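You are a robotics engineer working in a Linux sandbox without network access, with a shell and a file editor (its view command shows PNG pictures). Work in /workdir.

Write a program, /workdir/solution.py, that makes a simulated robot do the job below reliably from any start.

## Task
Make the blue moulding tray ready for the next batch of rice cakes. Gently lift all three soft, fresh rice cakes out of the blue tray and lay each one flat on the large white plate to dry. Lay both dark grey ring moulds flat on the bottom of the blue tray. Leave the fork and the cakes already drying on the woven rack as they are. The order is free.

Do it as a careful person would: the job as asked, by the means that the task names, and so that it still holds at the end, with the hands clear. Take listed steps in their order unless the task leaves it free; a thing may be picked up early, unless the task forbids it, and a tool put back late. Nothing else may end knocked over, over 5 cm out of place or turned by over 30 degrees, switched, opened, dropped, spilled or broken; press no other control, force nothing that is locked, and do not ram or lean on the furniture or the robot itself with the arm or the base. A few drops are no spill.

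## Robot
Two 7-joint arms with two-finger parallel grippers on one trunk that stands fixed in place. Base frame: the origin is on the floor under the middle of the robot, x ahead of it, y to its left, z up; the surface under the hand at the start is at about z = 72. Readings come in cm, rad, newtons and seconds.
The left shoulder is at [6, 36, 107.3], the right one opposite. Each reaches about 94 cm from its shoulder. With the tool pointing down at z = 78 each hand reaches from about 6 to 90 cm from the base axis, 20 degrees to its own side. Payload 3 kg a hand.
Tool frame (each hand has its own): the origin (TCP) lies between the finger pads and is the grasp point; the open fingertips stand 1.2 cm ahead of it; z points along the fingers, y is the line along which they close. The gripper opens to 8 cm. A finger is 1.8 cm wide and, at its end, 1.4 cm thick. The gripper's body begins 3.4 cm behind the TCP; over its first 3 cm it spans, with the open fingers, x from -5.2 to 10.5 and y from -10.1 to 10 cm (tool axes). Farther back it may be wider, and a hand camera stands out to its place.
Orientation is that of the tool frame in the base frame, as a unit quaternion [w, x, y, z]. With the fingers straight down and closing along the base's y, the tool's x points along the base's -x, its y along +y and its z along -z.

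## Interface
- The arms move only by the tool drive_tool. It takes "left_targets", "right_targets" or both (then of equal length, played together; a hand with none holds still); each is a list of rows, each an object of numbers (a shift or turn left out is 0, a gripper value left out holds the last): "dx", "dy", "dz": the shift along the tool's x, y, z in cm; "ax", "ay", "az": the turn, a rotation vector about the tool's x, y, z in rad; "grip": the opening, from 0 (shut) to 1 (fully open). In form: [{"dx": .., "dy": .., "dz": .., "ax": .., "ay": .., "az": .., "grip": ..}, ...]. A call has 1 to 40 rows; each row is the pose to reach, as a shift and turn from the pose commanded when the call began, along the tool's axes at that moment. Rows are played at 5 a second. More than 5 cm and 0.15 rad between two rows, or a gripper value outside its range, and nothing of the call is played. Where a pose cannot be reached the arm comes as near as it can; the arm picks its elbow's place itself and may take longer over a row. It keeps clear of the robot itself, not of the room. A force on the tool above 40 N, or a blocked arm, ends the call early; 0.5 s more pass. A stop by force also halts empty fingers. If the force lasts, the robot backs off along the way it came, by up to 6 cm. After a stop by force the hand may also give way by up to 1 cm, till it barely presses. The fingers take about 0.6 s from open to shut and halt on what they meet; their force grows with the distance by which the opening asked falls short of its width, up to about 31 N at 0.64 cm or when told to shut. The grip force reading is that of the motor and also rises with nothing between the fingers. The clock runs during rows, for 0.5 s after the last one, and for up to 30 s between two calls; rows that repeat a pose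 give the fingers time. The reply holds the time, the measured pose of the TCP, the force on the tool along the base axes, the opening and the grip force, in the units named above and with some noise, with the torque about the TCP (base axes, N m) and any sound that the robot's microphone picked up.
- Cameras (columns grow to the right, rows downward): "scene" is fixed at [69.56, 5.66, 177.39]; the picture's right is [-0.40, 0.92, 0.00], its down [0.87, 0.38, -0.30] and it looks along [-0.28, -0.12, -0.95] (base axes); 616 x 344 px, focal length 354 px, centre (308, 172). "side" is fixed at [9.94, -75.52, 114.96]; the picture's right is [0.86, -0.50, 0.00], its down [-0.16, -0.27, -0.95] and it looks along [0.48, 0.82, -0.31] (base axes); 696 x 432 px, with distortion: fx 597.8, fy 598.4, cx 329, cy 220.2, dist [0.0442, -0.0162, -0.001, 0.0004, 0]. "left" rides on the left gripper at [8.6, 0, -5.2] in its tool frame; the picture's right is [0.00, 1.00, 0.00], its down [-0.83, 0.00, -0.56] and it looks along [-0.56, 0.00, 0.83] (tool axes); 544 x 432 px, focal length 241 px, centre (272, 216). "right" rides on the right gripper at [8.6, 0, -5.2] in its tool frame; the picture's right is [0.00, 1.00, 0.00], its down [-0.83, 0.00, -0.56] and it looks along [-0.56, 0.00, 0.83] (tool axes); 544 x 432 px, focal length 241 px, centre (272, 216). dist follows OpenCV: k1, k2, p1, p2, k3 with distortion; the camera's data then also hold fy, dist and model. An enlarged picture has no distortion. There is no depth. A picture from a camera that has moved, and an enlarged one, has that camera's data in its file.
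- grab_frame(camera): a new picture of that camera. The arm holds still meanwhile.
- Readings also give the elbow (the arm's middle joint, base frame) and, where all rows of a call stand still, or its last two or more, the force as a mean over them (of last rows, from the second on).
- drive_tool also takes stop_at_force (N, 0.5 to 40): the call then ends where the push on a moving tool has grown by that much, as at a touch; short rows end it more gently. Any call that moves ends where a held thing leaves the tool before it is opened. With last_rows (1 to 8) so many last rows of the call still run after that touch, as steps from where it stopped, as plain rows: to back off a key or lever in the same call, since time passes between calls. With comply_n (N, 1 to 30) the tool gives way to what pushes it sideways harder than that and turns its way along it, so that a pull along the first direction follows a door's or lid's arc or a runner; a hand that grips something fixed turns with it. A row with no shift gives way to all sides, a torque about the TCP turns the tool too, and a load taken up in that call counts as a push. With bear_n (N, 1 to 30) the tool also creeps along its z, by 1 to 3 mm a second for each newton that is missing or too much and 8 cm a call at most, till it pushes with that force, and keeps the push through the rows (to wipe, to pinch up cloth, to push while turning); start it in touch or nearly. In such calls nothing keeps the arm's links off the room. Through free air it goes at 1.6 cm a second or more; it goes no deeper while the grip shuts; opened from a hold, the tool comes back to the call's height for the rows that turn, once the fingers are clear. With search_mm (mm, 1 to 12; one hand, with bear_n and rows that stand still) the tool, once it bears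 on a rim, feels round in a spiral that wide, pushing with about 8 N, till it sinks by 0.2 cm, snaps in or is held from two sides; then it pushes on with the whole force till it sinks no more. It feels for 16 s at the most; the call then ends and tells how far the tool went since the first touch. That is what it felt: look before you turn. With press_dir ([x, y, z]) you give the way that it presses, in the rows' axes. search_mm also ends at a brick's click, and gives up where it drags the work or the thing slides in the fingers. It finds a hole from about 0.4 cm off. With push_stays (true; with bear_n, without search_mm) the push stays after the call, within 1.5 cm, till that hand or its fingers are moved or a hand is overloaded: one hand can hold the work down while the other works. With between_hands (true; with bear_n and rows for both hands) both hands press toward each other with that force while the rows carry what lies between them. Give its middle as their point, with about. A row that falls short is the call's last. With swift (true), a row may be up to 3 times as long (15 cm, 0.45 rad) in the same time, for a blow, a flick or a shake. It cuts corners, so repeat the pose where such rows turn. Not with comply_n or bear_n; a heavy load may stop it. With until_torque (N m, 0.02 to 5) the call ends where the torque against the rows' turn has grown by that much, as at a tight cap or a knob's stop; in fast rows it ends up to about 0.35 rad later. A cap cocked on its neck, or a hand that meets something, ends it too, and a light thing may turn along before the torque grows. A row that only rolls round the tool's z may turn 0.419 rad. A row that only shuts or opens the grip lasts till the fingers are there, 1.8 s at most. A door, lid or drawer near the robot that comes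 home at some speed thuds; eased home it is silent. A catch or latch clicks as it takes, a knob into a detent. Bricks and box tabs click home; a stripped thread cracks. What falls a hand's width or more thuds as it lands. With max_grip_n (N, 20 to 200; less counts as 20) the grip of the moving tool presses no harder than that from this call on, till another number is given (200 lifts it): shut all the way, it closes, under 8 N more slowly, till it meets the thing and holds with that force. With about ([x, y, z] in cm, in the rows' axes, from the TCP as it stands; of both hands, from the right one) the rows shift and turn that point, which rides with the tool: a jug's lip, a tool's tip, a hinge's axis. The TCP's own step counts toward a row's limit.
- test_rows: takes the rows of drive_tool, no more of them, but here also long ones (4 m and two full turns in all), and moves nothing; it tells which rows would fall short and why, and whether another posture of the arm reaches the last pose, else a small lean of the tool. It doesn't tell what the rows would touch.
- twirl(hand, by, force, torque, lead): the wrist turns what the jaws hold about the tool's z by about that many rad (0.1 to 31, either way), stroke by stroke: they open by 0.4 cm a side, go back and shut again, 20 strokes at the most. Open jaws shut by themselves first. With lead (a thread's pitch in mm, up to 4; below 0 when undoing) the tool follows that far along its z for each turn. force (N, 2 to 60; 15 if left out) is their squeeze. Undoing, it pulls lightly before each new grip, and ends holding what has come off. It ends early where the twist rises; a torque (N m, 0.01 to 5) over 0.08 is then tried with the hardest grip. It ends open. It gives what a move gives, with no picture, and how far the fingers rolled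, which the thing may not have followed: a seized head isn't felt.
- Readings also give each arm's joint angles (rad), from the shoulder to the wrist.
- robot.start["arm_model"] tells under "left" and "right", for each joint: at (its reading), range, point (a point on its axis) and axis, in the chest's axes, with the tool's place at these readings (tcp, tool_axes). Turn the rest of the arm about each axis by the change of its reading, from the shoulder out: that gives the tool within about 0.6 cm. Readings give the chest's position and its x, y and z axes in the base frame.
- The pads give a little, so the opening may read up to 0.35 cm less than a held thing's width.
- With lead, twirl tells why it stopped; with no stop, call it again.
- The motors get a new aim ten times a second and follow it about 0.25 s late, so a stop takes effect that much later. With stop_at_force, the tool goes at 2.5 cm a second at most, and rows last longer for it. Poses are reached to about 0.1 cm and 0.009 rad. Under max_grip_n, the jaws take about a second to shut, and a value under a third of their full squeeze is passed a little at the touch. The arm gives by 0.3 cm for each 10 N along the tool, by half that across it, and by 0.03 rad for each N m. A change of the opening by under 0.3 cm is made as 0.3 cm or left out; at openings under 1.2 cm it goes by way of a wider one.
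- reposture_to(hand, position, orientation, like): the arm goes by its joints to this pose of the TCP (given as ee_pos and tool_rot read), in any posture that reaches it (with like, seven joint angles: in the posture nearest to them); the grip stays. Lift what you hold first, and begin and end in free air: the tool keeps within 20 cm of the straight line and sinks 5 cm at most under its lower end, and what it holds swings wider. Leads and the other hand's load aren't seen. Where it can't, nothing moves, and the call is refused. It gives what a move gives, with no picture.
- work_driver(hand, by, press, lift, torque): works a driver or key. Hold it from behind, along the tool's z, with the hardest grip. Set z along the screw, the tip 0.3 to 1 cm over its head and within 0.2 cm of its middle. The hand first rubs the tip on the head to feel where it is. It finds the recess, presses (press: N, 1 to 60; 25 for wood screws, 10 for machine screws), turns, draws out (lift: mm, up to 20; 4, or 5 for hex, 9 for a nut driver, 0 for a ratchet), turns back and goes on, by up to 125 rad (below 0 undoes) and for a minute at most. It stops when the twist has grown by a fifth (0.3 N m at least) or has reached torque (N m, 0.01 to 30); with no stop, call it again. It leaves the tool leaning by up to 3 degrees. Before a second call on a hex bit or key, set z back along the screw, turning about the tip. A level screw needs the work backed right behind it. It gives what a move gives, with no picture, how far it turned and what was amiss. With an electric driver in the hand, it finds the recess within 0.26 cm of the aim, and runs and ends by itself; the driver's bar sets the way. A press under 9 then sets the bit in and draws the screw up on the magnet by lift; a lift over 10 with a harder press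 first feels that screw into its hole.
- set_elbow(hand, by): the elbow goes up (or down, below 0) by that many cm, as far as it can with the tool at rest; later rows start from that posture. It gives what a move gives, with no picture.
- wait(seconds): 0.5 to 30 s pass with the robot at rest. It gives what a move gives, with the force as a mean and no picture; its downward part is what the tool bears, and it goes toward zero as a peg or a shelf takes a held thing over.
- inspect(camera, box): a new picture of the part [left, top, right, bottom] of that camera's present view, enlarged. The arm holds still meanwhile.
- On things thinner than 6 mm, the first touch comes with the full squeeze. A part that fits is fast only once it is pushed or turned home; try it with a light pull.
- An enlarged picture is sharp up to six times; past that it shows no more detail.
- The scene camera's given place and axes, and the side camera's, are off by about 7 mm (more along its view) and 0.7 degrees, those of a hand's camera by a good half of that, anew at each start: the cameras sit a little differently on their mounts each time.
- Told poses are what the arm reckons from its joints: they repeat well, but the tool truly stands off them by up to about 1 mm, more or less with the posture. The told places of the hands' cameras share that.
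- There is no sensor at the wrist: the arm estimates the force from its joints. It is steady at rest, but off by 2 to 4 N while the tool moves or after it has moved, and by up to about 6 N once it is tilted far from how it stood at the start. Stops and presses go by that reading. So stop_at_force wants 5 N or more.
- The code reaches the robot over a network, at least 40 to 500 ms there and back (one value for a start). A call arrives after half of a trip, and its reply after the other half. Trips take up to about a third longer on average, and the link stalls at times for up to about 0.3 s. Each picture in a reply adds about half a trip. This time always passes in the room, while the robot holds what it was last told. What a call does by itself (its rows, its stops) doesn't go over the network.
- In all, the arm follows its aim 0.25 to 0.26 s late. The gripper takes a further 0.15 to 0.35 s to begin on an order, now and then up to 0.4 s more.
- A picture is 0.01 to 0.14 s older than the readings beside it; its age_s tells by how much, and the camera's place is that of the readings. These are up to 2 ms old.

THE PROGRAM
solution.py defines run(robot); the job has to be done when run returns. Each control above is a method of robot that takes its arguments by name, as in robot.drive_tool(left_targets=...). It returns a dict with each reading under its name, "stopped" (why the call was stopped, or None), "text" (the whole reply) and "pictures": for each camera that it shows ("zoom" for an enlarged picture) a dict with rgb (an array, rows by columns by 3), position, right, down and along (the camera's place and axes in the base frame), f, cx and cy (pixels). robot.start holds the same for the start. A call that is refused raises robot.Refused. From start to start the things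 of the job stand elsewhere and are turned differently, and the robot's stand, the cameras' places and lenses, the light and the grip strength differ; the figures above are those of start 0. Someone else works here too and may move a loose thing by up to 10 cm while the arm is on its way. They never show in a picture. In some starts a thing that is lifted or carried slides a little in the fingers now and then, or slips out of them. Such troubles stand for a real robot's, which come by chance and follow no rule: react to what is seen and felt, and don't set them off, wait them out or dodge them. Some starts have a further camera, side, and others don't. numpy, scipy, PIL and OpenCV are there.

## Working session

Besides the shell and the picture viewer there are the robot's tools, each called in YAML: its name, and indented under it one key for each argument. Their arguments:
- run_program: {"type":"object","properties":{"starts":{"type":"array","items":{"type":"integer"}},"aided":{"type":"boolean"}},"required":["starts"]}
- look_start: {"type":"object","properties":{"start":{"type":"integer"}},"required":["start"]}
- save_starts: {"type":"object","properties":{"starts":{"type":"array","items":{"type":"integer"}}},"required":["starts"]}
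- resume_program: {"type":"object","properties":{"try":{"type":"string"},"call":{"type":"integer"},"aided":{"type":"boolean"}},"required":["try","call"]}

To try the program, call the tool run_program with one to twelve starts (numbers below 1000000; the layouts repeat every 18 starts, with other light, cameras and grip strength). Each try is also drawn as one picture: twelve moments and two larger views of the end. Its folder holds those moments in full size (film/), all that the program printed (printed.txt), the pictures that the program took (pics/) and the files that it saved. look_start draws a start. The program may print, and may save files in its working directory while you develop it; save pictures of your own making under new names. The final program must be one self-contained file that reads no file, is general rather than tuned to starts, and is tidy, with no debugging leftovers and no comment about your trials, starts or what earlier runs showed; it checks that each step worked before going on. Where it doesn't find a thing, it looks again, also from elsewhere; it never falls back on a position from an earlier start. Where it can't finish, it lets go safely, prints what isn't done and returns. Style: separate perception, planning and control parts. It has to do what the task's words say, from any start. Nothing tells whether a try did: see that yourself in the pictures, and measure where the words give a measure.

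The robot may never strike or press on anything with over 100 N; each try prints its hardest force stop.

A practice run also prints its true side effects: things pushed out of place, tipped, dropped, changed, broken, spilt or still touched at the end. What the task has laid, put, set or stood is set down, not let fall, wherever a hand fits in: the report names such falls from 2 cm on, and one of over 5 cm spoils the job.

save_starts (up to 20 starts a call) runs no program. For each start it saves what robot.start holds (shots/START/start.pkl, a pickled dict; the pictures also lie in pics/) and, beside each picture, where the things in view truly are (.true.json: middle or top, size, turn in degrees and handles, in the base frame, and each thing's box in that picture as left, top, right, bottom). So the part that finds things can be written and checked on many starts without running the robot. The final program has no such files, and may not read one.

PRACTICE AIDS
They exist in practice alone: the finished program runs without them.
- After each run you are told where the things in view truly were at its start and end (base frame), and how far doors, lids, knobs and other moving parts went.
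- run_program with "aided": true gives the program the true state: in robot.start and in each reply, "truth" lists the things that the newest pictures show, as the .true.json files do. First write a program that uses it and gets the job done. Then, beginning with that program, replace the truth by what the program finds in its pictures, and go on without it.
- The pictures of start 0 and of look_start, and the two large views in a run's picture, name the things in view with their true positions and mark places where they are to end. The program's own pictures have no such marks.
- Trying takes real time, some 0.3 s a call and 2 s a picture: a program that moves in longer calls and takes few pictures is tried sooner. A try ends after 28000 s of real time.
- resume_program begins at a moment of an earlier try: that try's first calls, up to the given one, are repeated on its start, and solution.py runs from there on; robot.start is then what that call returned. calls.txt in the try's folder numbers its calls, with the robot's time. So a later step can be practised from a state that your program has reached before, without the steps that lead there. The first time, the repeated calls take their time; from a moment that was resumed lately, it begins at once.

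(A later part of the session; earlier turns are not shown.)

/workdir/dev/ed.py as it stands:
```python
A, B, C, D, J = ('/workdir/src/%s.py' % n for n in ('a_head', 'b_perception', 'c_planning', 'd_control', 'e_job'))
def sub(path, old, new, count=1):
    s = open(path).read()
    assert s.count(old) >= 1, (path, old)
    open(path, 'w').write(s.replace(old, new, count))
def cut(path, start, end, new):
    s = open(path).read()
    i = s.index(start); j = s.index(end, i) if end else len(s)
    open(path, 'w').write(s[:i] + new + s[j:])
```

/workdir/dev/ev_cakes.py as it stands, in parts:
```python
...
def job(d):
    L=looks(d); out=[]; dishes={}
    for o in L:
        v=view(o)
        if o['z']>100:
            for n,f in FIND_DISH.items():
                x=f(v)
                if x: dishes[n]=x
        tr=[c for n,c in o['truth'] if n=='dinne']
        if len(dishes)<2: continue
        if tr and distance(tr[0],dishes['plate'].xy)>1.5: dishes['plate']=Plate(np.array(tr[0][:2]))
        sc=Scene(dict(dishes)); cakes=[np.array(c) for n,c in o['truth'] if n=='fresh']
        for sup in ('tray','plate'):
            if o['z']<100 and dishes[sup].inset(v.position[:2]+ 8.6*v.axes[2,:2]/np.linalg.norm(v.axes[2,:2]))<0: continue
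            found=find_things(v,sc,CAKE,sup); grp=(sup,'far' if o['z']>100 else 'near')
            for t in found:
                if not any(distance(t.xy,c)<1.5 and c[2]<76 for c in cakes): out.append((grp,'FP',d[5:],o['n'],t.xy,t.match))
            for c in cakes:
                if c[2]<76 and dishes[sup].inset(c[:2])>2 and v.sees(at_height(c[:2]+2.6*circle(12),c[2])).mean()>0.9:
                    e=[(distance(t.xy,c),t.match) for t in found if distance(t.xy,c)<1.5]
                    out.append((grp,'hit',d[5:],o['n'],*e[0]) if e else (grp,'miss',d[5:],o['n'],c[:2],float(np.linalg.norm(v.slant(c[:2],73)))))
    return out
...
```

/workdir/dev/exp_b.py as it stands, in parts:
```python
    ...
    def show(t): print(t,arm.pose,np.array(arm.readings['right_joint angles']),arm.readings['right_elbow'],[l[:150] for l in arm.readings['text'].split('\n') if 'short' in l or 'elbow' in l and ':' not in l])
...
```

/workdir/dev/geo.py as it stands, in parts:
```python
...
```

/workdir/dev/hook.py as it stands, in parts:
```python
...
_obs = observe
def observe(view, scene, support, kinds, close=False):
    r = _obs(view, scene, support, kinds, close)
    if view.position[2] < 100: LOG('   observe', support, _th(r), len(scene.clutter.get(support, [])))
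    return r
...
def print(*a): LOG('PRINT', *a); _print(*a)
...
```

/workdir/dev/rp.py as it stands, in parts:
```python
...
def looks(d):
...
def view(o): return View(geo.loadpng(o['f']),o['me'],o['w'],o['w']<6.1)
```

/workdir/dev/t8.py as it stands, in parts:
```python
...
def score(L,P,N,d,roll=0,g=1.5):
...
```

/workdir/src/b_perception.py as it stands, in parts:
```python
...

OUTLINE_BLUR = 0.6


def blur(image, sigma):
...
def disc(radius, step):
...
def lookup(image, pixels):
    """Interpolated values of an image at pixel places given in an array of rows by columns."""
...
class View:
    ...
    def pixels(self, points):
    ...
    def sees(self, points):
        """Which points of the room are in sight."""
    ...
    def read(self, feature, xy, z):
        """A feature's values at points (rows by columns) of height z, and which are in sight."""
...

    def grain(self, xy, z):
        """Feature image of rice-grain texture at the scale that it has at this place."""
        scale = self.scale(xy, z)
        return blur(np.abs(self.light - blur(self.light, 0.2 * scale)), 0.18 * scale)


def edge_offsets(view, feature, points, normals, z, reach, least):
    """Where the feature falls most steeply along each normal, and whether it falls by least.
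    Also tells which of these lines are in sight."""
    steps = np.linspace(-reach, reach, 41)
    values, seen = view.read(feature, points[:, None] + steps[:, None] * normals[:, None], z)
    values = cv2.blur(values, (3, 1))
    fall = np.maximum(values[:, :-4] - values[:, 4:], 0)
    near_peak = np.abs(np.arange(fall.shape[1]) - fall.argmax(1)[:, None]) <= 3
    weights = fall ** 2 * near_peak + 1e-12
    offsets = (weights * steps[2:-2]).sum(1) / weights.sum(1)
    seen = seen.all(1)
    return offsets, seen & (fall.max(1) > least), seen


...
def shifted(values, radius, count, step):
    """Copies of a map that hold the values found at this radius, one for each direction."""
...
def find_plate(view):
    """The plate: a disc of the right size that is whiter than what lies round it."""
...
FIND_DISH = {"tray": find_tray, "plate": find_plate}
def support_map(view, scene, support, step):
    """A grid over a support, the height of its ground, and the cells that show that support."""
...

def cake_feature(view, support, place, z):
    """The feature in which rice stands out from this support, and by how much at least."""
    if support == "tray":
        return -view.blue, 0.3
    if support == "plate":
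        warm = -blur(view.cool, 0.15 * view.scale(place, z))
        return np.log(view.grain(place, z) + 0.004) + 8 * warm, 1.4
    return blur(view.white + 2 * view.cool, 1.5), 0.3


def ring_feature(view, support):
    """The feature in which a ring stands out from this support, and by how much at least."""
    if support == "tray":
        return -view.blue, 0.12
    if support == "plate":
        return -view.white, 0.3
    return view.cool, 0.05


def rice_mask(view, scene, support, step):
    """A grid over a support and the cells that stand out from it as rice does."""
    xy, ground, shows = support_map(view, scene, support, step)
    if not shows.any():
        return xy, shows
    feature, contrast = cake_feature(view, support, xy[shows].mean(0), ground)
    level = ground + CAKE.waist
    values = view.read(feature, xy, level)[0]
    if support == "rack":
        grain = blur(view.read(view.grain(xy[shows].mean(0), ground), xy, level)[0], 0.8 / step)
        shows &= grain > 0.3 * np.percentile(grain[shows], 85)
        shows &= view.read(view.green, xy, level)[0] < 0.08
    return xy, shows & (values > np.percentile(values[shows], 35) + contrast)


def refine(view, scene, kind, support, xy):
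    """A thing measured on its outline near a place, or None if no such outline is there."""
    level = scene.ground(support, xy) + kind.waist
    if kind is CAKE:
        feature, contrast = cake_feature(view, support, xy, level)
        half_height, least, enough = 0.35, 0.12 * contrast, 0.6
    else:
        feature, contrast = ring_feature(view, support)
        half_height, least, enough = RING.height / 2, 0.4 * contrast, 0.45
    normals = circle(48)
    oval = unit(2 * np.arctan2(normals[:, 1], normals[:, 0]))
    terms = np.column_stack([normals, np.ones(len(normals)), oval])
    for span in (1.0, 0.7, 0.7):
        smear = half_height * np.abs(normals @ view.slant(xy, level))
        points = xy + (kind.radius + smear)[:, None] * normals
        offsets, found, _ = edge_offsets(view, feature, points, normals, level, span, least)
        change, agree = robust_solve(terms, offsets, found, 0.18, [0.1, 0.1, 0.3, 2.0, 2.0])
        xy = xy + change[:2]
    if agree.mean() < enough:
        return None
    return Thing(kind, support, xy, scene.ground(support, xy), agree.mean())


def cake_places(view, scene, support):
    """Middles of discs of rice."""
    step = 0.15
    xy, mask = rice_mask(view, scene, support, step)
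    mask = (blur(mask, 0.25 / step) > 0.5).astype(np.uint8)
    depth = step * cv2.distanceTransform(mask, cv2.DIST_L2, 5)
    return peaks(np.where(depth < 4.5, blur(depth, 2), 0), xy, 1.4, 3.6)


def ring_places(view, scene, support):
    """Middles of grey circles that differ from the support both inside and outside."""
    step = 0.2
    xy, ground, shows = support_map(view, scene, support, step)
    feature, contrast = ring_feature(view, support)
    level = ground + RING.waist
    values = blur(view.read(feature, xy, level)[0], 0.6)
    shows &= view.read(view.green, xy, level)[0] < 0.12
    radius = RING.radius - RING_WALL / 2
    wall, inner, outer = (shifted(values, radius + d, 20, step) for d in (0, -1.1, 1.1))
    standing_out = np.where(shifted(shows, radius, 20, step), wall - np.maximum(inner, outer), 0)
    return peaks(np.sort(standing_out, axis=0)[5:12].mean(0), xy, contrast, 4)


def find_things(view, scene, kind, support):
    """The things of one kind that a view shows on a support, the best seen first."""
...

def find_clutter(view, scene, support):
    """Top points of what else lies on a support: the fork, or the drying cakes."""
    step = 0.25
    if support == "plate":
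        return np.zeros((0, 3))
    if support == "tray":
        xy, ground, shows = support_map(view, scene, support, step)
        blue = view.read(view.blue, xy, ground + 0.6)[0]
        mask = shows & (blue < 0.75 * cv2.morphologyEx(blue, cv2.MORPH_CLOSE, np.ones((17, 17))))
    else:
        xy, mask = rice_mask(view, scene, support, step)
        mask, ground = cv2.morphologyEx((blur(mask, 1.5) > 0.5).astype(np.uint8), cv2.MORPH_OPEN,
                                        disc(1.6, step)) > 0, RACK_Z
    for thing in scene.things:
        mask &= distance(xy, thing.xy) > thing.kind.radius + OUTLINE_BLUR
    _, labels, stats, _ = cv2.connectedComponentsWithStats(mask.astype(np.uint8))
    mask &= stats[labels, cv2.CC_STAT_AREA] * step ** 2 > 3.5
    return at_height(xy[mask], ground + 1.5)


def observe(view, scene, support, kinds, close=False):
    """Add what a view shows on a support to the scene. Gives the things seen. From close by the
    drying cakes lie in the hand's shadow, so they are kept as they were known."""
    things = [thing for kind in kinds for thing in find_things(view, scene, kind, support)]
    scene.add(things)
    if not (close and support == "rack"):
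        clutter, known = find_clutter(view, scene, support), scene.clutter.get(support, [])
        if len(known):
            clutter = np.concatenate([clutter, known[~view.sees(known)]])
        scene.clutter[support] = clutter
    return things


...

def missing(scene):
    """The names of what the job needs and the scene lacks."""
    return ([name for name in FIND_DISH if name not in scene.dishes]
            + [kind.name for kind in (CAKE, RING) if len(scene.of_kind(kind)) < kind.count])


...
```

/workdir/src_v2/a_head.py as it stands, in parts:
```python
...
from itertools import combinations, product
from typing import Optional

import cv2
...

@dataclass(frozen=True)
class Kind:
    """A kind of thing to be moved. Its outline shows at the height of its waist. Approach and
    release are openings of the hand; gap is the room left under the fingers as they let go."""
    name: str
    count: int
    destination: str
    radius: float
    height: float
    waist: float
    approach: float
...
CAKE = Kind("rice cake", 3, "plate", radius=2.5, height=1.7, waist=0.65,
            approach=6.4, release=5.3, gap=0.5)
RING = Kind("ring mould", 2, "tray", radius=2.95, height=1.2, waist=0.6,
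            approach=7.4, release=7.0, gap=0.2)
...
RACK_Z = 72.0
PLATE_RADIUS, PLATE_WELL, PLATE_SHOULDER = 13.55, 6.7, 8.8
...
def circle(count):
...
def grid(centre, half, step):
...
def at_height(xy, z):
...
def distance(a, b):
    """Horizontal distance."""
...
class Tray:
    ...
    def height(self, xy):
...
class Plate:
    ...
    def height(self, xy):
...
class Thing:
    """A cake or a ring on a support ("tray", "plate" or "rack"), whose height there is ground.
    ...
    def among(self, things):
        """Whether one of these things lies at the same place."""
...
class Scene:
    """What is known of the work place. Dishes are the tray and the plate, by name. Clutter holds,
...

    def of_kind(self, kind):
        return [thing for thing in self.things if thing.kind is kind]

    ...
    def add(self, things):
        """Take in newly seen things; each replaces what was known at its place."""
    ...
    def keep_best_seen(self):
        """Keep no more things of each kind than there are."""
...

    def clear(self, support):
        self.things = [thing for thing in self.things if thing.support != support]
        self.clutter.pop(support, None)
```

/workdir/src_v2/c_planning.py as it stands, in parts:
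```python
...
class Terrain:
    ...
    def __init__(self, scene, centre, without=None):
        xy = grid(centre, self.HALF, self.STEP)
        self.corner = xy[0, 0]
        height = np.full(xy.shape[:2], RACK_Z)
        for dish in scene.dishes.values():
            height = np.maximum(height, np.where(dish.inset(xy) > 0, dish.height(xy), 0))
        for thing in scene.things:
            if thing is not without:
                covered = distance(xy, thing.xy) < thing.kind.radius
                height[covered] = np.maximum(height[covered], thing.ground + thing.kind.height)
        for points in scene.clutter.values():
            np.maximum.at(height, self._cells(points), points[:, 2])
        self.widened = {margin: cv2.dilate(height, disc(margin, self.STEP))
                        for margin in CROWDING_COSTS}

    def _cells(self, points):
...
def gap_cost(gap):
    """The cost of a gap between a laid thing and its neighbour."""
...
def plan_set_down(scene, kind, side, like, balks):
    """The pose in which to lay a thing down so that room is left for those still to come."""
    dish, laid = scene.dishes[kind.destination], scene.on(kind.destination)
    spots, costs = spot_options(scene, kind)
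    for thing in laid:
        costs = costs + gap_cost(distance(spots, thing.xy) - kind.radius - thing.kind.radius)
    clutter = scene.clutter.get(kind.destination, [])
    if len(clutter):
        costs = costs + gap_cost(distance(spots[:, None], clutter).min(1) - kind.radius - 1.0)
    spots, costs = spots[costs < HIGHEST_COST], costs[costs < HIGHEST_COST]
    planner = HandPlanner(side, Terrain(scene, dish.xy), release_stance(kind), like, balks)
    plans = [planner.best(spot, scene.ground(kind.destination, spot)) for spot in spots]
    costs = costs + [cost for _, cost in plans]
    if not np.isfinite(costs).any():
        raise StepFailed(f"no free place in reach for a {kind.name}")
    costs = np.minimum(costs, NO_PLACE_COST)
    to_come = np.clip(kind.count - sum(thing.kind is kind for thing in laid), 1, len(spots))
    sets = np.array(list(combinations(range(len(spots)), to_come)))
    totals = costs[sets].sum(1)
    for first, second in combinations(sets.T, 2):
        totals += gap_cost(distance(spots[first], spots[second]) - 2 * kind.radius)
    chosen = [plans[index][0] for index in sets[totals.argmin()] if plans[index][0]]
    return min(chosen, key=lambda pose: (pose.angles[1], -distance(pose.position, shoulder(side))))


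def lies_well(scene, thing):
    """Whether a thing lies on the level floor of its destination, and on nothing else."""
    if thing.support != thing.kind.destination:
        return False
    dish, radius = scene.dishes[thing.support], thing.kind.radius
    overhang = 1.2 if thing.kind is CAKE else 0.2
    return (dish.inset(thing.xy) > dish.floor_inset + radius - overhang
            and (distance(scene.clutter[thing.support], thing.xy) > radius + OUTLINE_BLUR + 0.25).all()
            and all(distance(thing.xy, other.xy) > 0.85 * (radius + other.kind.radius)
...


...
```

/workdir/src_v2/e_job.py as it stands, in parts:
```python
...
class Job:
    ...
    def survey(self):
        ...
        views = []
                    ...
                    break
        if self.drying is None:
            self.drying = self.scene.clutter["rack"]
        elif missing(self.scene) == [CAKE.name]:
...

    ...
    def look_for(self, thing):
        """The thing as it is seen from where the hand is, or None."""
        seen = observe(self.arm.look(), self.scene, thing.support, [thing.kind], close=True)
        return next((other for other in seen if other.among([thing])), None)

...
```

View /tmp/o.png

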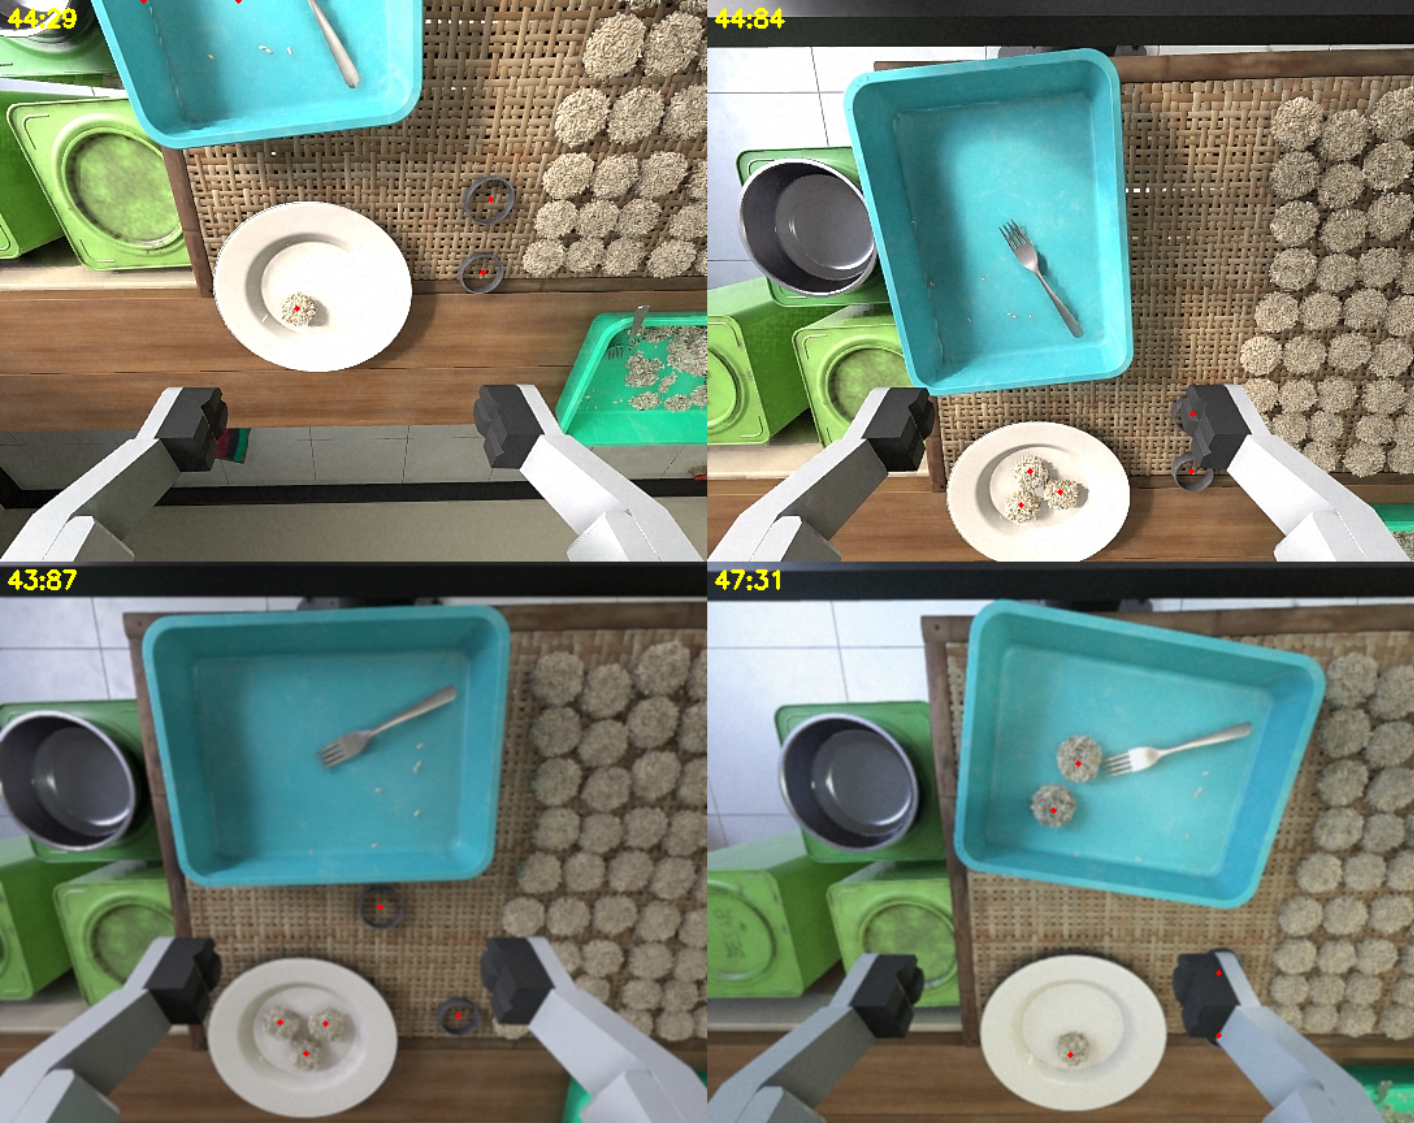

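```bash
cd /workdir && cat > /tmp/e1.py <<'E'
exec(open('/workdir/dev/ed.py').read())
cut(B,'def cake_feature(','def ring_feature(','''def cake_feature(view, support, place, z):
    """The feature in which rice stands out from this support, and by how much at least."""
    scale = view.scale(place, z)
    if support == "tray":
        return -view.blue, 0.3
    if support == "plate":
        return np.log(view.grain(place, z) + 0.004) - 8 * blur(view.cool, 0.15 * scale), 1.4
    evenly_light = cv2.morphologyEx(view.light, cv2.MORPH_OPEN, disc(0.9, 1 / scale))
    return blur(view.cool + 0.25 * evenly_light, 0.15 * scale), 0.2


''')
cut(B,'def rice_mask(','def refine(','')
cut(B,'def cake_places(','def ring_places(','''def cake_places(view, scene, support):
    """Middles of discs of rice. In a dish they stand out from the whole of it; on the patchy
    weave of the rack only from what lies next to them."""
    step = 0.2
    xy, ground, shows = support_map(view, scene, support, step)
    if not shows.any():
        return []
    feature, contrast = cake_feature(view, support, xy[shows].mean(0), ground)
    values = view.read(feature, xy, ground + CAKE.waist)[0]
    if support != "rack":
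        rice = blur(shows & (values > np.percentile(values[shows], 35) + contrast), 0.25 / step)
        depth = step * cv2.distanceTransform((rice > 0.5).astype(np.uint8), cv2.DIST_L2, 5)
        return peaks(np.where(depth < 4.5, blur(depth, 0.3 / step), 0), xy, 1.4, 3.6)
    radii = CAKE.radius - 0.6, CAKE.radius + 0.7
    inner, outer = (shifted(values, radius, 24, step) for radius in radii)
    both = np.logical_and(*(shifted(shows, radius, 24, step) for radius in radii))
    falls = np.clip((np.minimum(inner, blur(values, 3)) - outer) / contrast, -0.5, 1)
    return peaks(blur(shows * (falls * both).sum(0) / np.maximum(both.sum(0), 14), 1), xy, 0.4, 4)


''')
E
python3 /tmp/e1.py; OMP_NUM_THREADS=1 python3 dev/ev_cakes.py
cat > /tmp/rackf.py <<'E'
def rack_cakes(view, scene):
    global peaks
    old=peaks; box=[]
    def p(score,xy,least,sp): 
        r=old(score,xy,0.2,sp); box.extend((q,0.2*float(score[(xy==q).all(-1)][0])) for q in r); return r
    peaks=p
    try: cake_places(view,scene,'rack')
    finally: peaks=old
    return box
E
time OMP_NUM_THREADS=1 python3 dev/ev_rack.py
```

```text
('plate', 'far') hit 458 miss 6 FP 5 err [0.29 0.59 0.97 1.26] match [0.62 0.71 0.85]
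    miss 011_start43:108[72.6 -8.9] s1.0 011_start43:179[ 77.7 -11.9] s0.6 011_start43:269[ 77.7 -11.9] s1.1 011_start47:31[77.7 -2.8] s1.1 012_start50:83[69.9 -8.9] s0.4 012_start53:85[ 79.7 -10. ] s1.1
    FP 011_start44:29[ 82.73 -13.72] m0.62 011_start44:29[ 78.98 -16.32] m0.62 011_start44:29[ 75.15 -15.92] m0.60 011_start47:31[76.   -2.49] m0.73 012_start50:83[70.79 -7.14] m0.75
('plate', 'near') hit 123 miss 0 FP 0 err [0.21 0.4  0.56 0.7 ] match [0.83 0.9  0.96]
    miss
    FP
('tray', 'far') hit 132 miss 0 FP 0 err [0.21 0.44 0.6  0.8 ] match [0.98 1.   1.  ]
    miss
    FP
('tray', 'near') hit 145 miss 0 FP 0 err [0.17 0.36 0.71 1.3 ] match [0.62 0.84 0.98]
    miss
    FP
27.00188398361206
FP 1564
   016_start54 88 [73.53 13.07] 0.133
   012_start51 57 [78.91 13.15] 0.113
   016_start54 5 [73.6  13.28] 0.111
   016_start54 54 [73.62 13.17] 0.111
   012_start51 106 [78.04 13.63] 0.11
   012_start51 5 [78.89 13.39] 0.109
   016_start58 33 [78.82 18.95] 0.109
   010_start39 102 [82.71 14.6 ] 0.105
   016_start54 211 [73.65 13.18] 0.104
   016_start58 39 [79.26 19.  ] 0.102
dry 1181 score pct [0.105, 0.114, 0.119, 0.129, 0.14, 0.15] missed 0.0 err [0.34 0.65 1.05]
stray 96 score pct [0.0, 0.0, 0.0, 0.089, 0.178, 0.189] missed 0.125 err [0.6  1.3  1.45]
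    016_start55 53 [50.5 -6.8] 0.187 0.64 0.39;    016_start55 101 [50.5 -6.8] 0.133 0.96 0.61;    016_start55 137 [50.5 -6.8] 0.187 0.6 0.52;    016_start55 153 [50.5 -6.8] 0.174 0.75 0.39;    016_start55 159 [50.5 -6.8] 0.174 0.77 0.46;    016_start55 185 [50.5 -6.8] 0.143 1.14 0.61;    016_start56 62 [49.  -8.5] 0.065 1.3 0.37;    016_start56 68 [49.  -8.5] 0.087 1.3 0.42;    016_start56 105 [49.  -8.5] 0 12.38 0.59;    016_start56 130 [49.  -8.5] 0.065 1.31 0.37;    016_start56 136 [49.  -8.5] 0.046 1.4 0.54;    016_start56 170 [49.  -8.5] 0.074 1.29 0.37;    016_start56 176 [49.  -8.5] 0.091 1.3 0.41;    016_start56 198 [49.  -8.5] 0 6.68 0.59;    016_start56 214 [49.  -8.5] 0.07 1.23 0.54;    016_start56 230 [49.  -8.5] 0.063 1.35 0.37;    016_start56 236 [49.  -8.5] 0.09 1.31 0.42;    016_start56 258 [49.  -8.5] 0 12.44 0.59;    016_start56 284 [49.  -8.5] 0 1.63 0.38;    016_start56 291 [49.  -8.5] 0.076 1.27 0.53;    016_start56 328 [49.  -8.5] 0.068 1.45 0.42;    016_start56 366 [49.  -8.5] 0 7.51 0.59;    016_start56 385 [49.  -8.5] 0.063 1.26 0.37;    016_start56 391 [49.  -8.5] 0.044 1.18 0.54;    016_start56 422 [49.  -8.5] 0.073 1.46 0.42;    016_start56 453 [49.  -8.5] 0 12.39 0.59;    016_start56 472 [49.  -8.5] 0 1.54 0.37;    016_start56 478 [49.  -8.5] 0 13.16 0.54;    016_start56 491 [49.  -8.5] 0 6.94 0.38;    016_start56 498 [49.  -8.5] 0 6.62 0.42;    016_start57 98 [56.3 -7.7] 0.185 1.17 0.79;    016_start57 208 [56.4 -8. ] 0.167 0.78 0.79;    016_start57 323 [56.4 -8. ] 0.175 0.94 0.8;    016_start57 349 [56.4 -8. ] 0.189 0.66 0.56;    016_start57 395 [56.4 -8. ] 0.196 0.61 0.59;    016_start58 33 [63.   1.5] 0.197 0.77 0.23;    016_start58 39 [63.   1.5] 0.189 0.7 0.75;    016_start58 78 [55.3 -2.4] 0.163 0.7 0.53;    016_start58 78 [63.   1.5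] 0.188 0.7 0.74;    016_start58 84 [55.3 -2.4] 0.143 0.84 0.65;    016_start58 91 [63.   1.5] 0.196 0.67 0.41;    016_start58 102 [63.   1.5] 0.197 0.78 0.4;    016_start58 108 [55.3 -2.4] 0 8.12 0.76;    016_start58 120 [63.   1.5] 0.197 0.7 0.23;    016_start58 126 [55.3 -2.4] 0.164 0.83 0.58;    016_start58 126 [63.   1.5] 0.19 0.75 0.74;    016_start58 173 [55.3 -2.4] 0.16 0.67 0.53;    016_start58 173 [62.9  1.6] 0.191 0.7 0.74;    016_start58 179 [55.3 -2.4] 0.157 0.74 0.64;    016_start58 212 [62.8  1.5] 0.197 0.66 0.4;    016_start58 218 [55.3 -2.4] 0 6.7 0.76;    016_start58 259 [55.3 -2.4] 0.158 0.76 0.53;    016_start58 259 [62.8  1.5] 0.194 0.75 0.74;    016_start58 265 [55.3 -2.4] 0.166 0.84 0.59;
real	2m7.834s
user	3m48.131s
sys	0m8.433s
```

```bash
cd /workdir && cat > /tmp/v1.py <<'E'
exec(open('/workdir/dev/rp.py').read())
rows=[]
for r,s,n in (('012',50,83),('011',43,179),('011',44,29),('011',47,31),('012',53,85)):
    L={o['n']:o for o in looks(f'/workdir/runs/{r}_start{s}')}; o=L[n]; v=view(o)
    pl=find_plate(v); sc=Scene({'plate':pl}); xy=grid(pl.xy,11,0.08); z=73.45
    f,c=cake_feature(v,'plate',pl.xy,z)
    rgb=lookup(v.picture['rgb'],v.pixels(at_height(xy,z)))[...,::-1].copy()
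    val=v.read(f,xy,z)[0]; p=np.percentile(val,35)
    im2=cv2.cvtColor(np.clip((val-p)*60+40,0,255).astype(np.uint8),cv2.COLOR_GRAY2BGR)
    for t in find_things(v,sc,CAKE,'plate'):
        q=((t.xy-xy[0,0])/0.08)[::-1].astype(int); cv2.circle(im2,tuple(map(int,q)),31,(0,255,0),1)
    for pp in cake_places(v,sc,'plate'):
        q=((pp-xy[0,0])/0.08)[::-1].astype(int); cv2.circle(im2,tuple(map(int,q)),3,(255,0,0),-1)
    for nm,cc in o['truth']:
        if nm=='fresh':
            q=((np.array(cc[:2])-xy[0,0])/0.08)[::-1].astype(int); cv2.circle(im2,tuple(map(int,q)),3,(0,0,255),-1)
    rows.append(np.vstack([rgb,im2]))
cv2.imwrite('/tmp/o.png',np.hstack(rows))
E
python3 /tmp/v1.py
```

```text
(no output)
```

View /tmp/o.png

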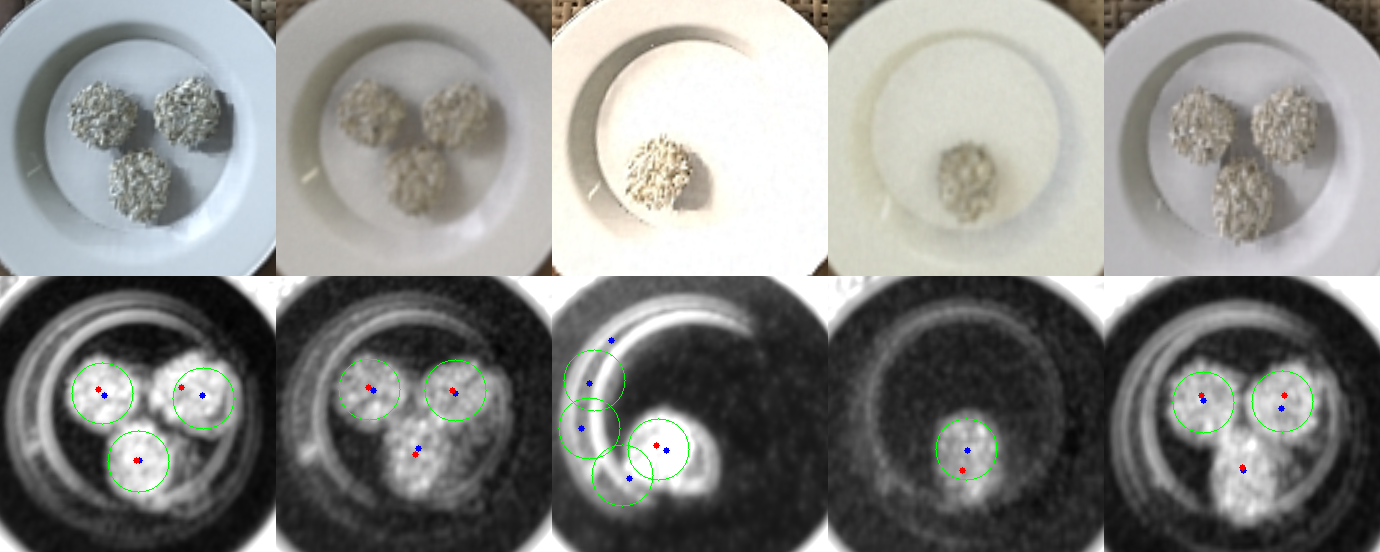

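```bash
cd /workdir && cat > /tmp/e1.py <<'E'
exec(open('/workdir/dev/ed.py').read())
cut(B,'    def grain(self','def edge_offsets(','''    def grain(self, scale):
        """Feature image of rice grains: how much the light varies in the direction in which it
        varies least, so that the edges of shadows do not count."""
        down, across = np.gradient(blur(self.light, max(GB * scale, 0.3)))
        a, b, c = (blur(term, GW * scale) for term in (down ** 2, across ** 2, down * across))
        return scale * np.sqrt(np.maximum(a + b - np.hypot(a - b, 2 * c), 0))


''')
sub(B,'''np.log(view.grain(place, z) + 0.004) - 8 * blur(view.cool, 0.15 * scale), 1.4''','''np.log(view.grain(scale) + GF) - GC * blur(view.cool, 0.15 * scale), GT''')
sub(B,'OUTLINE_BLUR = 0.6\n','OUTLINE_BLUR = 0.6\nimport os; GB, GW, GF, GC, GT = eval(os.environ.get("G", "0.05,0.2,0.02,6,1.2"))\n')
E
python3 /tmp/e1.py; python3 /tmp/v1.py
sed -i "s/for sup in ('tray','plate'):/for sup in os.environ.get('SUP','tray plate').split():/" dev/ev_cakes.py
for g in 0.05,0.2,0.02,6,1.2 0.05,0.25,0.04,4,0.9 0.03,0.15,0.03,4,1.0; do echo $g; G=$g SUP=plate OMP_NUM_THREADS=1 python3 dev/ev_cakes.py; done
```

```text
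0.05,0.2,0.02,6,1.2
('plate', 'far') hit 459 miss 5 FP 3 err [0.32 0.62 1.06 1.4 ] match [0.6  0.75 0.88]
    miss 010_start40:79[79.1 -8.6] s1.1 011_start43:108[72.6 -8.9] s1.0 011_start43:154[ 77.7 -11.9] s1.1 011_start44:84[77.8 -4.9] s1.1 012_start49:104[72.9 -5.3] s1.0
    FP 011_start42:85[ 69.76 -15.12] m0.67 011_start43:108[ 74.03 -11.65] m0.71 011_start45:134[69.33 -4.66] m0.62
('plate', 'near') hit 123 miss 0 FP 1 err [0.26 0.44 0.63 0.72] match [0.81 0.88 0.96]
    miss
    FP 012_start52:85[74.24 -6.2 ] m0.60
22.055908203125
0.05,0.25,0.04,4,0.9
('plate', 'far') hit 460 miss 4 FP 2 err [0.32 0.64 1.03 1.27] match [0.62 0.73 0.88]
    miss 010_start40:79[79.1 -8.6] s1.1 011_start43:154[ 77.7 -11.9] s1.1 011_start43:200[ 77.7 -11.9] s1.1 011_start43:269[72.6 -8.9] s1.0
    FP 011_start44:29[ 82.57 -13.93] m0.65 011_start45:109[69.38 -4.79] m0.60
('plate', 'near') hit 123 miss 0 FP 0 err [0.31 0.49 0.67 0.7 ] match [0.78 0.86 0.94]
    miss
    FP
20.65380859375
0.03,0.15,0.03,4,1.0
('plate', 'far') hit 457 miss 7 FP 3 err [0.32 0.6  1.06 1.28] match [0.62 0.73 0.85]
    miss 010_start38:104[ 80.1 -10.9] s1.2 011_start43:177[72.6 -8.9] s1.0 011_start43:246[ 77.7 -11.9] s1.1 011_start44:84[77.8 -4.9] s1.1 011_start59:136[ 91.9 -15.6] s1.0 012_start49:78[79.3 -8.3] s1.1
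    FP 011_start44:84[78.68 -3.28] m0.79 011_start45:109[69.36 -4.84] m0.65 012_start48:105[ 78.98 -12.93] m0.62
('plate', 'near') hit 123 miss 0 FP 1 err [0.22 0.42 0.58 0.68] match [0.88 0.92 0.96]
    miss
    FP 010_start39:76[ 73.75 -12.11] m0.60
21.945844650268555
```

View /tmp/o.png

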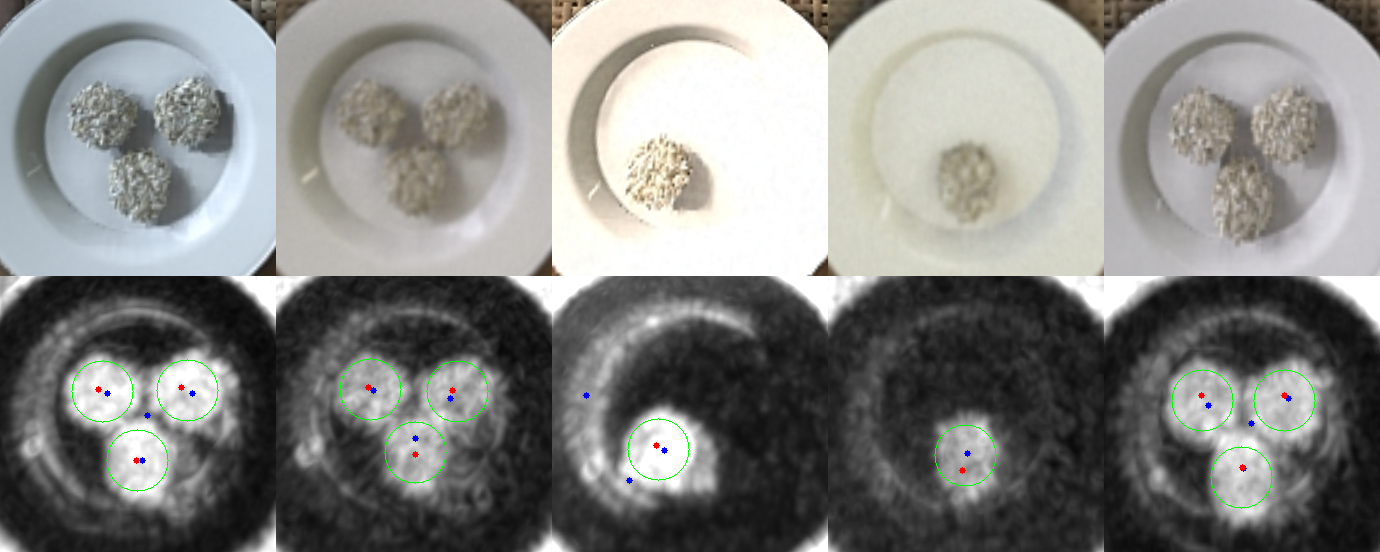

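```bash
cd /workdir && for g in 0.04,0.2,0.06,4,0.8 0.04,0.2,0.1,3,0.6 0.04,0.2,0.04,5,1.2 0.06,0.2,0.06,6,0.9; do echo $g; G=$g SUP=plate OMP_NUM_THREADS=1 python3 dev/ev_cakes.py; done; sed -i 's/    if support != "rack":\n        rice/X/; s/^    if support != "rack":$/    if support == "tray":/' src/b_perception.py; echo DISC; for g in 0.04,0.2,0.06,4,0.8 0.04,0.2,0.04,5,1.2; do echo $g; G=$g SUP=plate OMP_NUM_THREADS=1 python3 dev/ev_cakes.py; done
```

```text
0.04,0.2,0.06,4,0.8
('plate', 'far') hit 459 miss 5 FP 7 err [0.32 0.62 1.06 1.34] match [0.65 0.73 0.88]
    miss 011_start43:108[ 77.7 -11.9] s1.1 011_start43:154[ 77.7 -11.9] s1.1 011_start43:269[ 77.7 -11.9] s1.1 011_start44:84[73.9 -9.3] s1.0 011_start59:136[ 91.9 -15.6] s1.0
    FP 011_start43:108[ 75.93 -11.78] m0.60 011_start44:55[ 82.38 -13.87] m0.60 011_start44:84[77.43 -8.29] m0.73 011_start45:109[69.4  -4.83] m0.60 011_start45:134[69.51 -4.62] m0.62 012_start49:104[75.07 -8.49] m0.69
('plate', 'near') hit 123 miss 0 FP 1 err [0.25 0.43 0.6  0.64] match [0.82 0.88 0.96]
    miss
    FP 010_start39:76[ 74.07 -12.11] m0.60
21.35904836654663
0.04,0.2,0.1,3,0.6
('plate', 'far') hit 457 miss 7 FP 9 err [0.32 0.62 1.06 1.29] match [0.62 0.75 0.85]
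    miss 010_start40:79[79.1 -8.6] s1.1 011_start43:108[ 77.7 -11.9] s1.1 011_start43:154[ 77.7 -11.9] s1.1 011_start43:177[72.6 -8.9] s1.0 011_start43:269[ 77.7 -11.9] s1.1 011_start44:84[73.9 -9.3] s1.0
    FP 011_start43:108[ 75.93 -11.78] m0.62 011_start44:29[ 82.55 -13.96] m0.65 011_start44:84[77.31 -7.85] m0.77 011_start45:109[69.41 -4.84] m0.62 012_start48:83[ 78.82 -12.82] m0.62 012_start49:104[75.12 -8.52] m0.73
('plate', 'near') hit 123 miss 0 FP 2 err [0.25 0.44 0.58 0.64] match [0.83 0.9  0.96]
    miss
    FP 010_start36:79[65.34 -6.05] m0.65 012_start52:85[74.29 -6.08] m0.65
21.99962329864502
0.04,0.2,0.04,5,1.2
('plate', 'far') hit 448 miss 16 FP 0 err [0.31 0.6  1.02 1.27] match [0.61 0.73 0.85]
    miss 010_start38:104[ 80.1 -10.9] s1.2 010_start40:79[79.1 -8.6] s1.1 010_start40:126[79.1 -8.6] s1.1 011_start43:60[72.6 -8.9] s1.0 011_start43:87[72.6 -8.9] s1.0 011_start43:87[ 77.7 -11.9] s1.1
    FP
('plate', 'near') hit 123 miss 0 FP 0 err [0.26 0.44 0.6  0.63] match [0.83 0.88 0.96]
    miss
    FP
23.301206588745117
0.06,0.2,0.06,6,0.9
('plate', 'far') hit 462 miss 2 FP 6 err [0.32 0.61 1.04 1.27] match [0.62 0.75 0.88]
    miss 011_start43:154[ 77.7 -11.9] s1.1 012_start49:128[ 73.8 -12.1] s0.5
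    FP 011_start42:85[ 69.63 -15.03] m0.62 011_start43:177[ 74.22 -11.89] m0.60 011_start44:29[ 82.55 -13.89] m0.60 011_start45:134[69.53 -4.75] m0.62 012_start49:102[74.85 -8.47] m0.65 012_start52:110[74.01 -6.36] m0.60
('plate', 'near') hit 123 miss 0 FP 1 err [0.27 0.46 0.68 0.84] match [0.81 0.85 0.96]
    miss
    FP 012_start52:85[74.29 -6.21] m0.62
23.655763387680054
DISC
0.04,0.2,0.06,4,0.8
('plate', 'far') hit 456 miss 8 FP 5 err [0.33 0.66 1.09 1.3 ] match [0.65 0.73 0.85]
    miss 010_start38:127[78.  -5.5] s1.1 010_start40:79[79.1 -8.6] s1.1 011_start44:84[77.8 -4.9] s1.1 011_start44:108[77.8 -4.9] s0.6 012_start49:104[72.9 -5.3] s1.0 012_start50:31[ 75.8 -12.5] s1.1
    FP 010_start38:127[78.89 -3.47] m0.69 011_start44:84[78.62 -3.23] m0.81 011_start44:108[78.71 -2.63] m0.85 012_start50:31[ 77.36 -12.08] m0.75 012_start53:130[72.83 -5.08] m0.73
('plate', 'near') hit 123 miss 0 FP 0 err [0.26 0.44 0.7  1.42] match [0.8  0.86 0.96]
    miss
    FP
25.0280282497406
0.04,0.2,0.04,5,1.2
('plate', 'far') hit 454 miss 10 FP 5 err [0.32 0.62 1.02 1.3 ] match [0.62 0.71 0.85]
    miss 010_start38:127[78.  -5.5] s1.1 010_start40:126[79.1 -8.6] s1.1 011_start43:200[72.6 -8.9] s1.0 011_start43:223[72.6 -8.9] s1.0 011_start43:271[72.6 -8.9] s0.5 011_start44:84[77.8 -4.9] s1.1
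    FP 010_start38:127[78.88 -3.4 ] m0.62 011_start44:84[78.64 -3.23] m0.75 011_start44:108[78.7  -2.66] m0.75 012_start50:31[ 77.39 -12.12] m0.73 012_start53:130[72.77 -5.12] m0.60
('plate', 'near') hit 123 miss 0 FP 0 err [0.27 0.45 0.68 0.88] match [0.79 0.86 0.96]
    miss
    FP
24.57013249397278
```

```bash
cd /workdir && sed -i 's/^    if support == "tray":\n        rice/X/' src/b_perception.py && cat > /tmp/e1.py <<'E'
exec(open('/workdir/dev/ed.py').read())
sub(B,'''    if support == "tray":
        rice =''','''    if support != "rack":
        rice =''')
cut(B,'def find_clutter(','def missing(','''def find_clutter(view, scene):
    """Top points of what else lies in the tray: the fork, but not loose grains."""
    step = 0.25
    xy, ground, shows = support_map(view, scene, "tray", step)
    blue = view.read(view.blue, xy, ground + 0.6)[0]
    mask = shows & (blue < 0.75 * cv2.morphologyEx(blue, cv2.MORPH_CLOSE, np.ones((17, 17))))
    for thing in scene.things:
        mask &= distance(xy, thing.xy) > thing.kind.radius + OUTLINE_BLUR
    _, labels, stats, _ = cv2.connectedComponentsWithStats(mask.astype(np.uint8))
    mask &= stats[labels, cv2.CC_STAT_AREA] * step ** 2 > 3.5
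    return at_height(xy[mask], ground + 1.5)


def observe(view, scene, support, kinds):
    """Add what a view shows on a support to the scene. Gives the things seen."""
    things = [thing for kind in kinds for thing in find_things(view, scene, kind, support)]
    scene.add(things)
    if support == "tray":
        out_of_sight = scene.clutter[~view.sees(scene.clutter)]
        scene.clutter = np.concatenate([find_clutter(view, scene), out_of_sight])
    return things


def read_scene(views):
    """The scene that some views show. Where they differ on a dish, the nearer view counts."""
    scene = Scene()
    for name, find in FIND_DISH.items():
        sightings = {distance(view.position, dish.xy): dish
                     for view, dish in zip(views, map(find, views)) if dish}
        if sightings:
            scene.dishes[name] = sightings[min(sightings)]
    for name, dish in scene.dishes.items():
        for view in sorted(views, key=lambda view: -distance(view.position, dish.xy)):
            observe(view, scene, name, (CAKE, RING))
    for view in views:
        observe(view, scene, "rack", [RING])
    scene.keep_best_seen()
    scene.drying = [place for view in views for place in cake_places(view, scene, "rack")]
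    scene.trim_drying()
    return scene


def add_stray_cakes(views, scene, drying):
    """Add fresh cakes that have fallen onto the rack on the way from the tray to the plate.
    Drying holds the middles of the cakes that were on the rack at the outset."""
    way = np.linspace(scene.dishes["tray"].xy, scene.dishes["plate"].xy, 20)
    strays = [cake for view in views for cake in find_things(view, scene, CAKE, "rack")
              if distance(way, cake.xy).min() < PLATE_RADIUS + CAKE.radius
              and all(distance(place, cake.xy) > CAKE.radius for place in drying)]
    for cake in sorted(strays, key=lambda cake: -cake.match):
        if len(scene.of_kind(CAKE)) < CAKE.count and not cake.among(scene.things):
            scene.add([cake])
    scene.trim_drying()


''')
cut(A,'@dataclass\nclass Scene:','    def of_kind','''@dataclass
class Scene:
    """What is known of the work place. Dishes are the tray and the plate, by name. To be left
    alone are the clutter in the tray (its top points) and the drying cakes (their middles)."""
    dishes: dict = field(default_factory=dict)
    things: list = field(default_factory=list)
    clutter: np.ndarray = field(default_factory=lambda: np.zeros((0, 3)))
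    drying: list = field(default_factory=list)

''')
cut(A,'    def clear(self',None,'''    def trim_drying(self):
        """No drying cake lies where one of the things does."""
        self.drying = [place for place in self.drying if all(
            distance(place, thing.xy) > thing.kind.radius + 1.5 for thing in self.things)]

    def clear(self, support):
        self.things = [thing for thing in self.things if thing.support != support]
        if support == "tray":
            self.clutter = self.clutter[:0]


''')
sub(A,'from typing import Optional\n','')
cut(C,'        for thing in scene.things:\n            if thing is not without','        self.widened','''        drying = [Thing(CAKE, "rack", place, RACK_Z) for place in scene.drying]
        for thing in scene.things + drying:
            if thing is not without and distance(thing.xy, centre) < self.HALF:
                covered = distance(xy, thing.xy) < thing.kind.radius
                height[covered] = np.maximum(height[covered], thing.ground + thing.kind.height)
        np.maximum.at(height, self._cells(scene.clutter), scene.clutter[:, 2])
''')
sub(C,'''    clutter = scene.clutter.get(kind.destination, [])
    if len(clutter):
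        costs = costs + gap_cost(distance(spots[:, None], clutter).min(1) - kind.radius - 1.0)
''','''    to_clutter = distance(spots[:, None], scene.clutter).min(1, initial=np.inf)
    costs = costs + gap_cost(to_clutter - kind.radius - 1.0)
''')
sub(C,'scene.clutter[thing.support]','scene.clutter')
sub(J,'self.scene.clutter["rack"]','self.scene.drying')
sub(J,', [thing.kind], close=True)',', [thing.kind])')
sub('/workdir/dev/hook.py','''def observe(view, scene, support, kinds, close=False):
    r = _obs(view, scene, support, kinds, close)''','''def observe(view, scene, support, kinds):
    r = _obs(view, scene, support, kinds)''')
sub('/workdir/dev/hook.py','len(scene.clutter.get(support, []))','len(scene.clutter)')
E
python3 /tmp/e1.py
cat > dev/ev_scene.py <<'E'
"""replay: each survey's scene (first two views) vs truth"""
exec(open('/workdir/dev/rp.py').read())
import time
from multiprocessing import Pool
if os.environ.get('NORACK'):
    _cp=cake_places
    def cake_places(v,s,sup): return [] if sup=='rack' else _cp(v,s,sup)
def job(d):
    L=looks(d); out=[]
    for a,b,z in zip(L,L[1:],[None]+L):
        if a['z']>105 and b['z']>105 and a['w']>7.8 and (z is None or z['z']<105):
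            sc=read_scene([view(a),view(b)]); tr={(n,tuple(c)) for o in (a,b) for n,c in o['truth'] if n in('fresh','ring ')}
            errs=[]
            for n,c in tr:
                k=CAKE if n=='fresh' else RING
                e=[(distance(t.xy,np.array(c)),t.support,t.match) for t in sc.of_kind(k)]
                errs.append((k.name,*min(e,default=(9,'-',0))))
            near=[p for p in sc.drying for t in sc.of_kind(RING) if t.support=='rack' and distance(p,t.xy)<7]
            out.append((d[5:],b['n'],missing(sc),errs,[t for t in sc.things if t.support==t.kind.destination and not lies_well(sc,t)],near))
    return out
if __name__=='__main__':
    t=time.time()
    ds=sorted(d for p in (sys.argv[1:] or ['01[012]']) for d in glob.glob(f'/workdir/runs/{p}_start*'))
    R=[r for rs in Pool(2).map(job,[d[9:] for d in ds],1) for r in rs]
    print(len(R),'surveys; missing',[(r[0],r[1],r[2]) for r in R if r[2]],'\n not well',[(r[0],r[1],r[4]) for r in R if r[4]])
    print(' drying near ring',[(r[0],r[1],r[5]) for r in R if r[5]][:8])
    E=[e for r in R for e in r[3] if e[1]<3]
    for g in sorted({(e[0],e[2]) for e in E}):
        a=np.array([(e[1],e[3]) for e in E if (e[0],e[2])==g]); print('  ',g,len(a),np.percentile(a[:,0],[50,90,99,100]),np.percentile(a[:,1],[0,1,10,50]))
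    print(time.time()-t)
E
for g in 0.05,0.2,0.02,6,1.2 0.05,0.25,0.04,4,0.9; do G=$g NORACK=1 OMP_NUM_THREADS=1 python3 dev/ev_scene.py; done
```

```text
123 surveys; missing [] 
 not well []
 drying near ring []
   ('rice cake', 'plate') 244 [0.29 0.5  0.79 1.01] [0.6  0.68 0.78 0.9 ]
   ('rice cake', 'tray') 125 [0.22 0.45 0.6  0.8 ] [0.98 0.98 1.   1.  ]
   ('ring mould', 'rack') 182 [0.37 0.67 0.98 1.03] [0.46 0.48 0.6  1.  ]
   ('ring mould', 'tray') 64 [0.18 0.26 0.35 0.36] [0.96 0.97 1.   1.  ]
47.380897998809814
123 surveys; missing [] 
 not well []
 drying near ring []
   ('rice cake', 'plate') 244 [0.29 0.52 0.82 0.99] [0.6  0.67 0.77 0.88]
   ('rice cake', 'tray') 125 [0.22 0.45 0.6  0.8 ] [0.98 0.98 1.   1.  ]
   ('ring mould', 'rack') 182 [0.37 0.67 0.98 1.03] [0.46 0.48 0.6  1.  ]
   ('ring mould', 'tray') 64 [0.18 0.26 0.35 0.36] [0.96 0.97 1.   1.  ]
46.71964883804321
```

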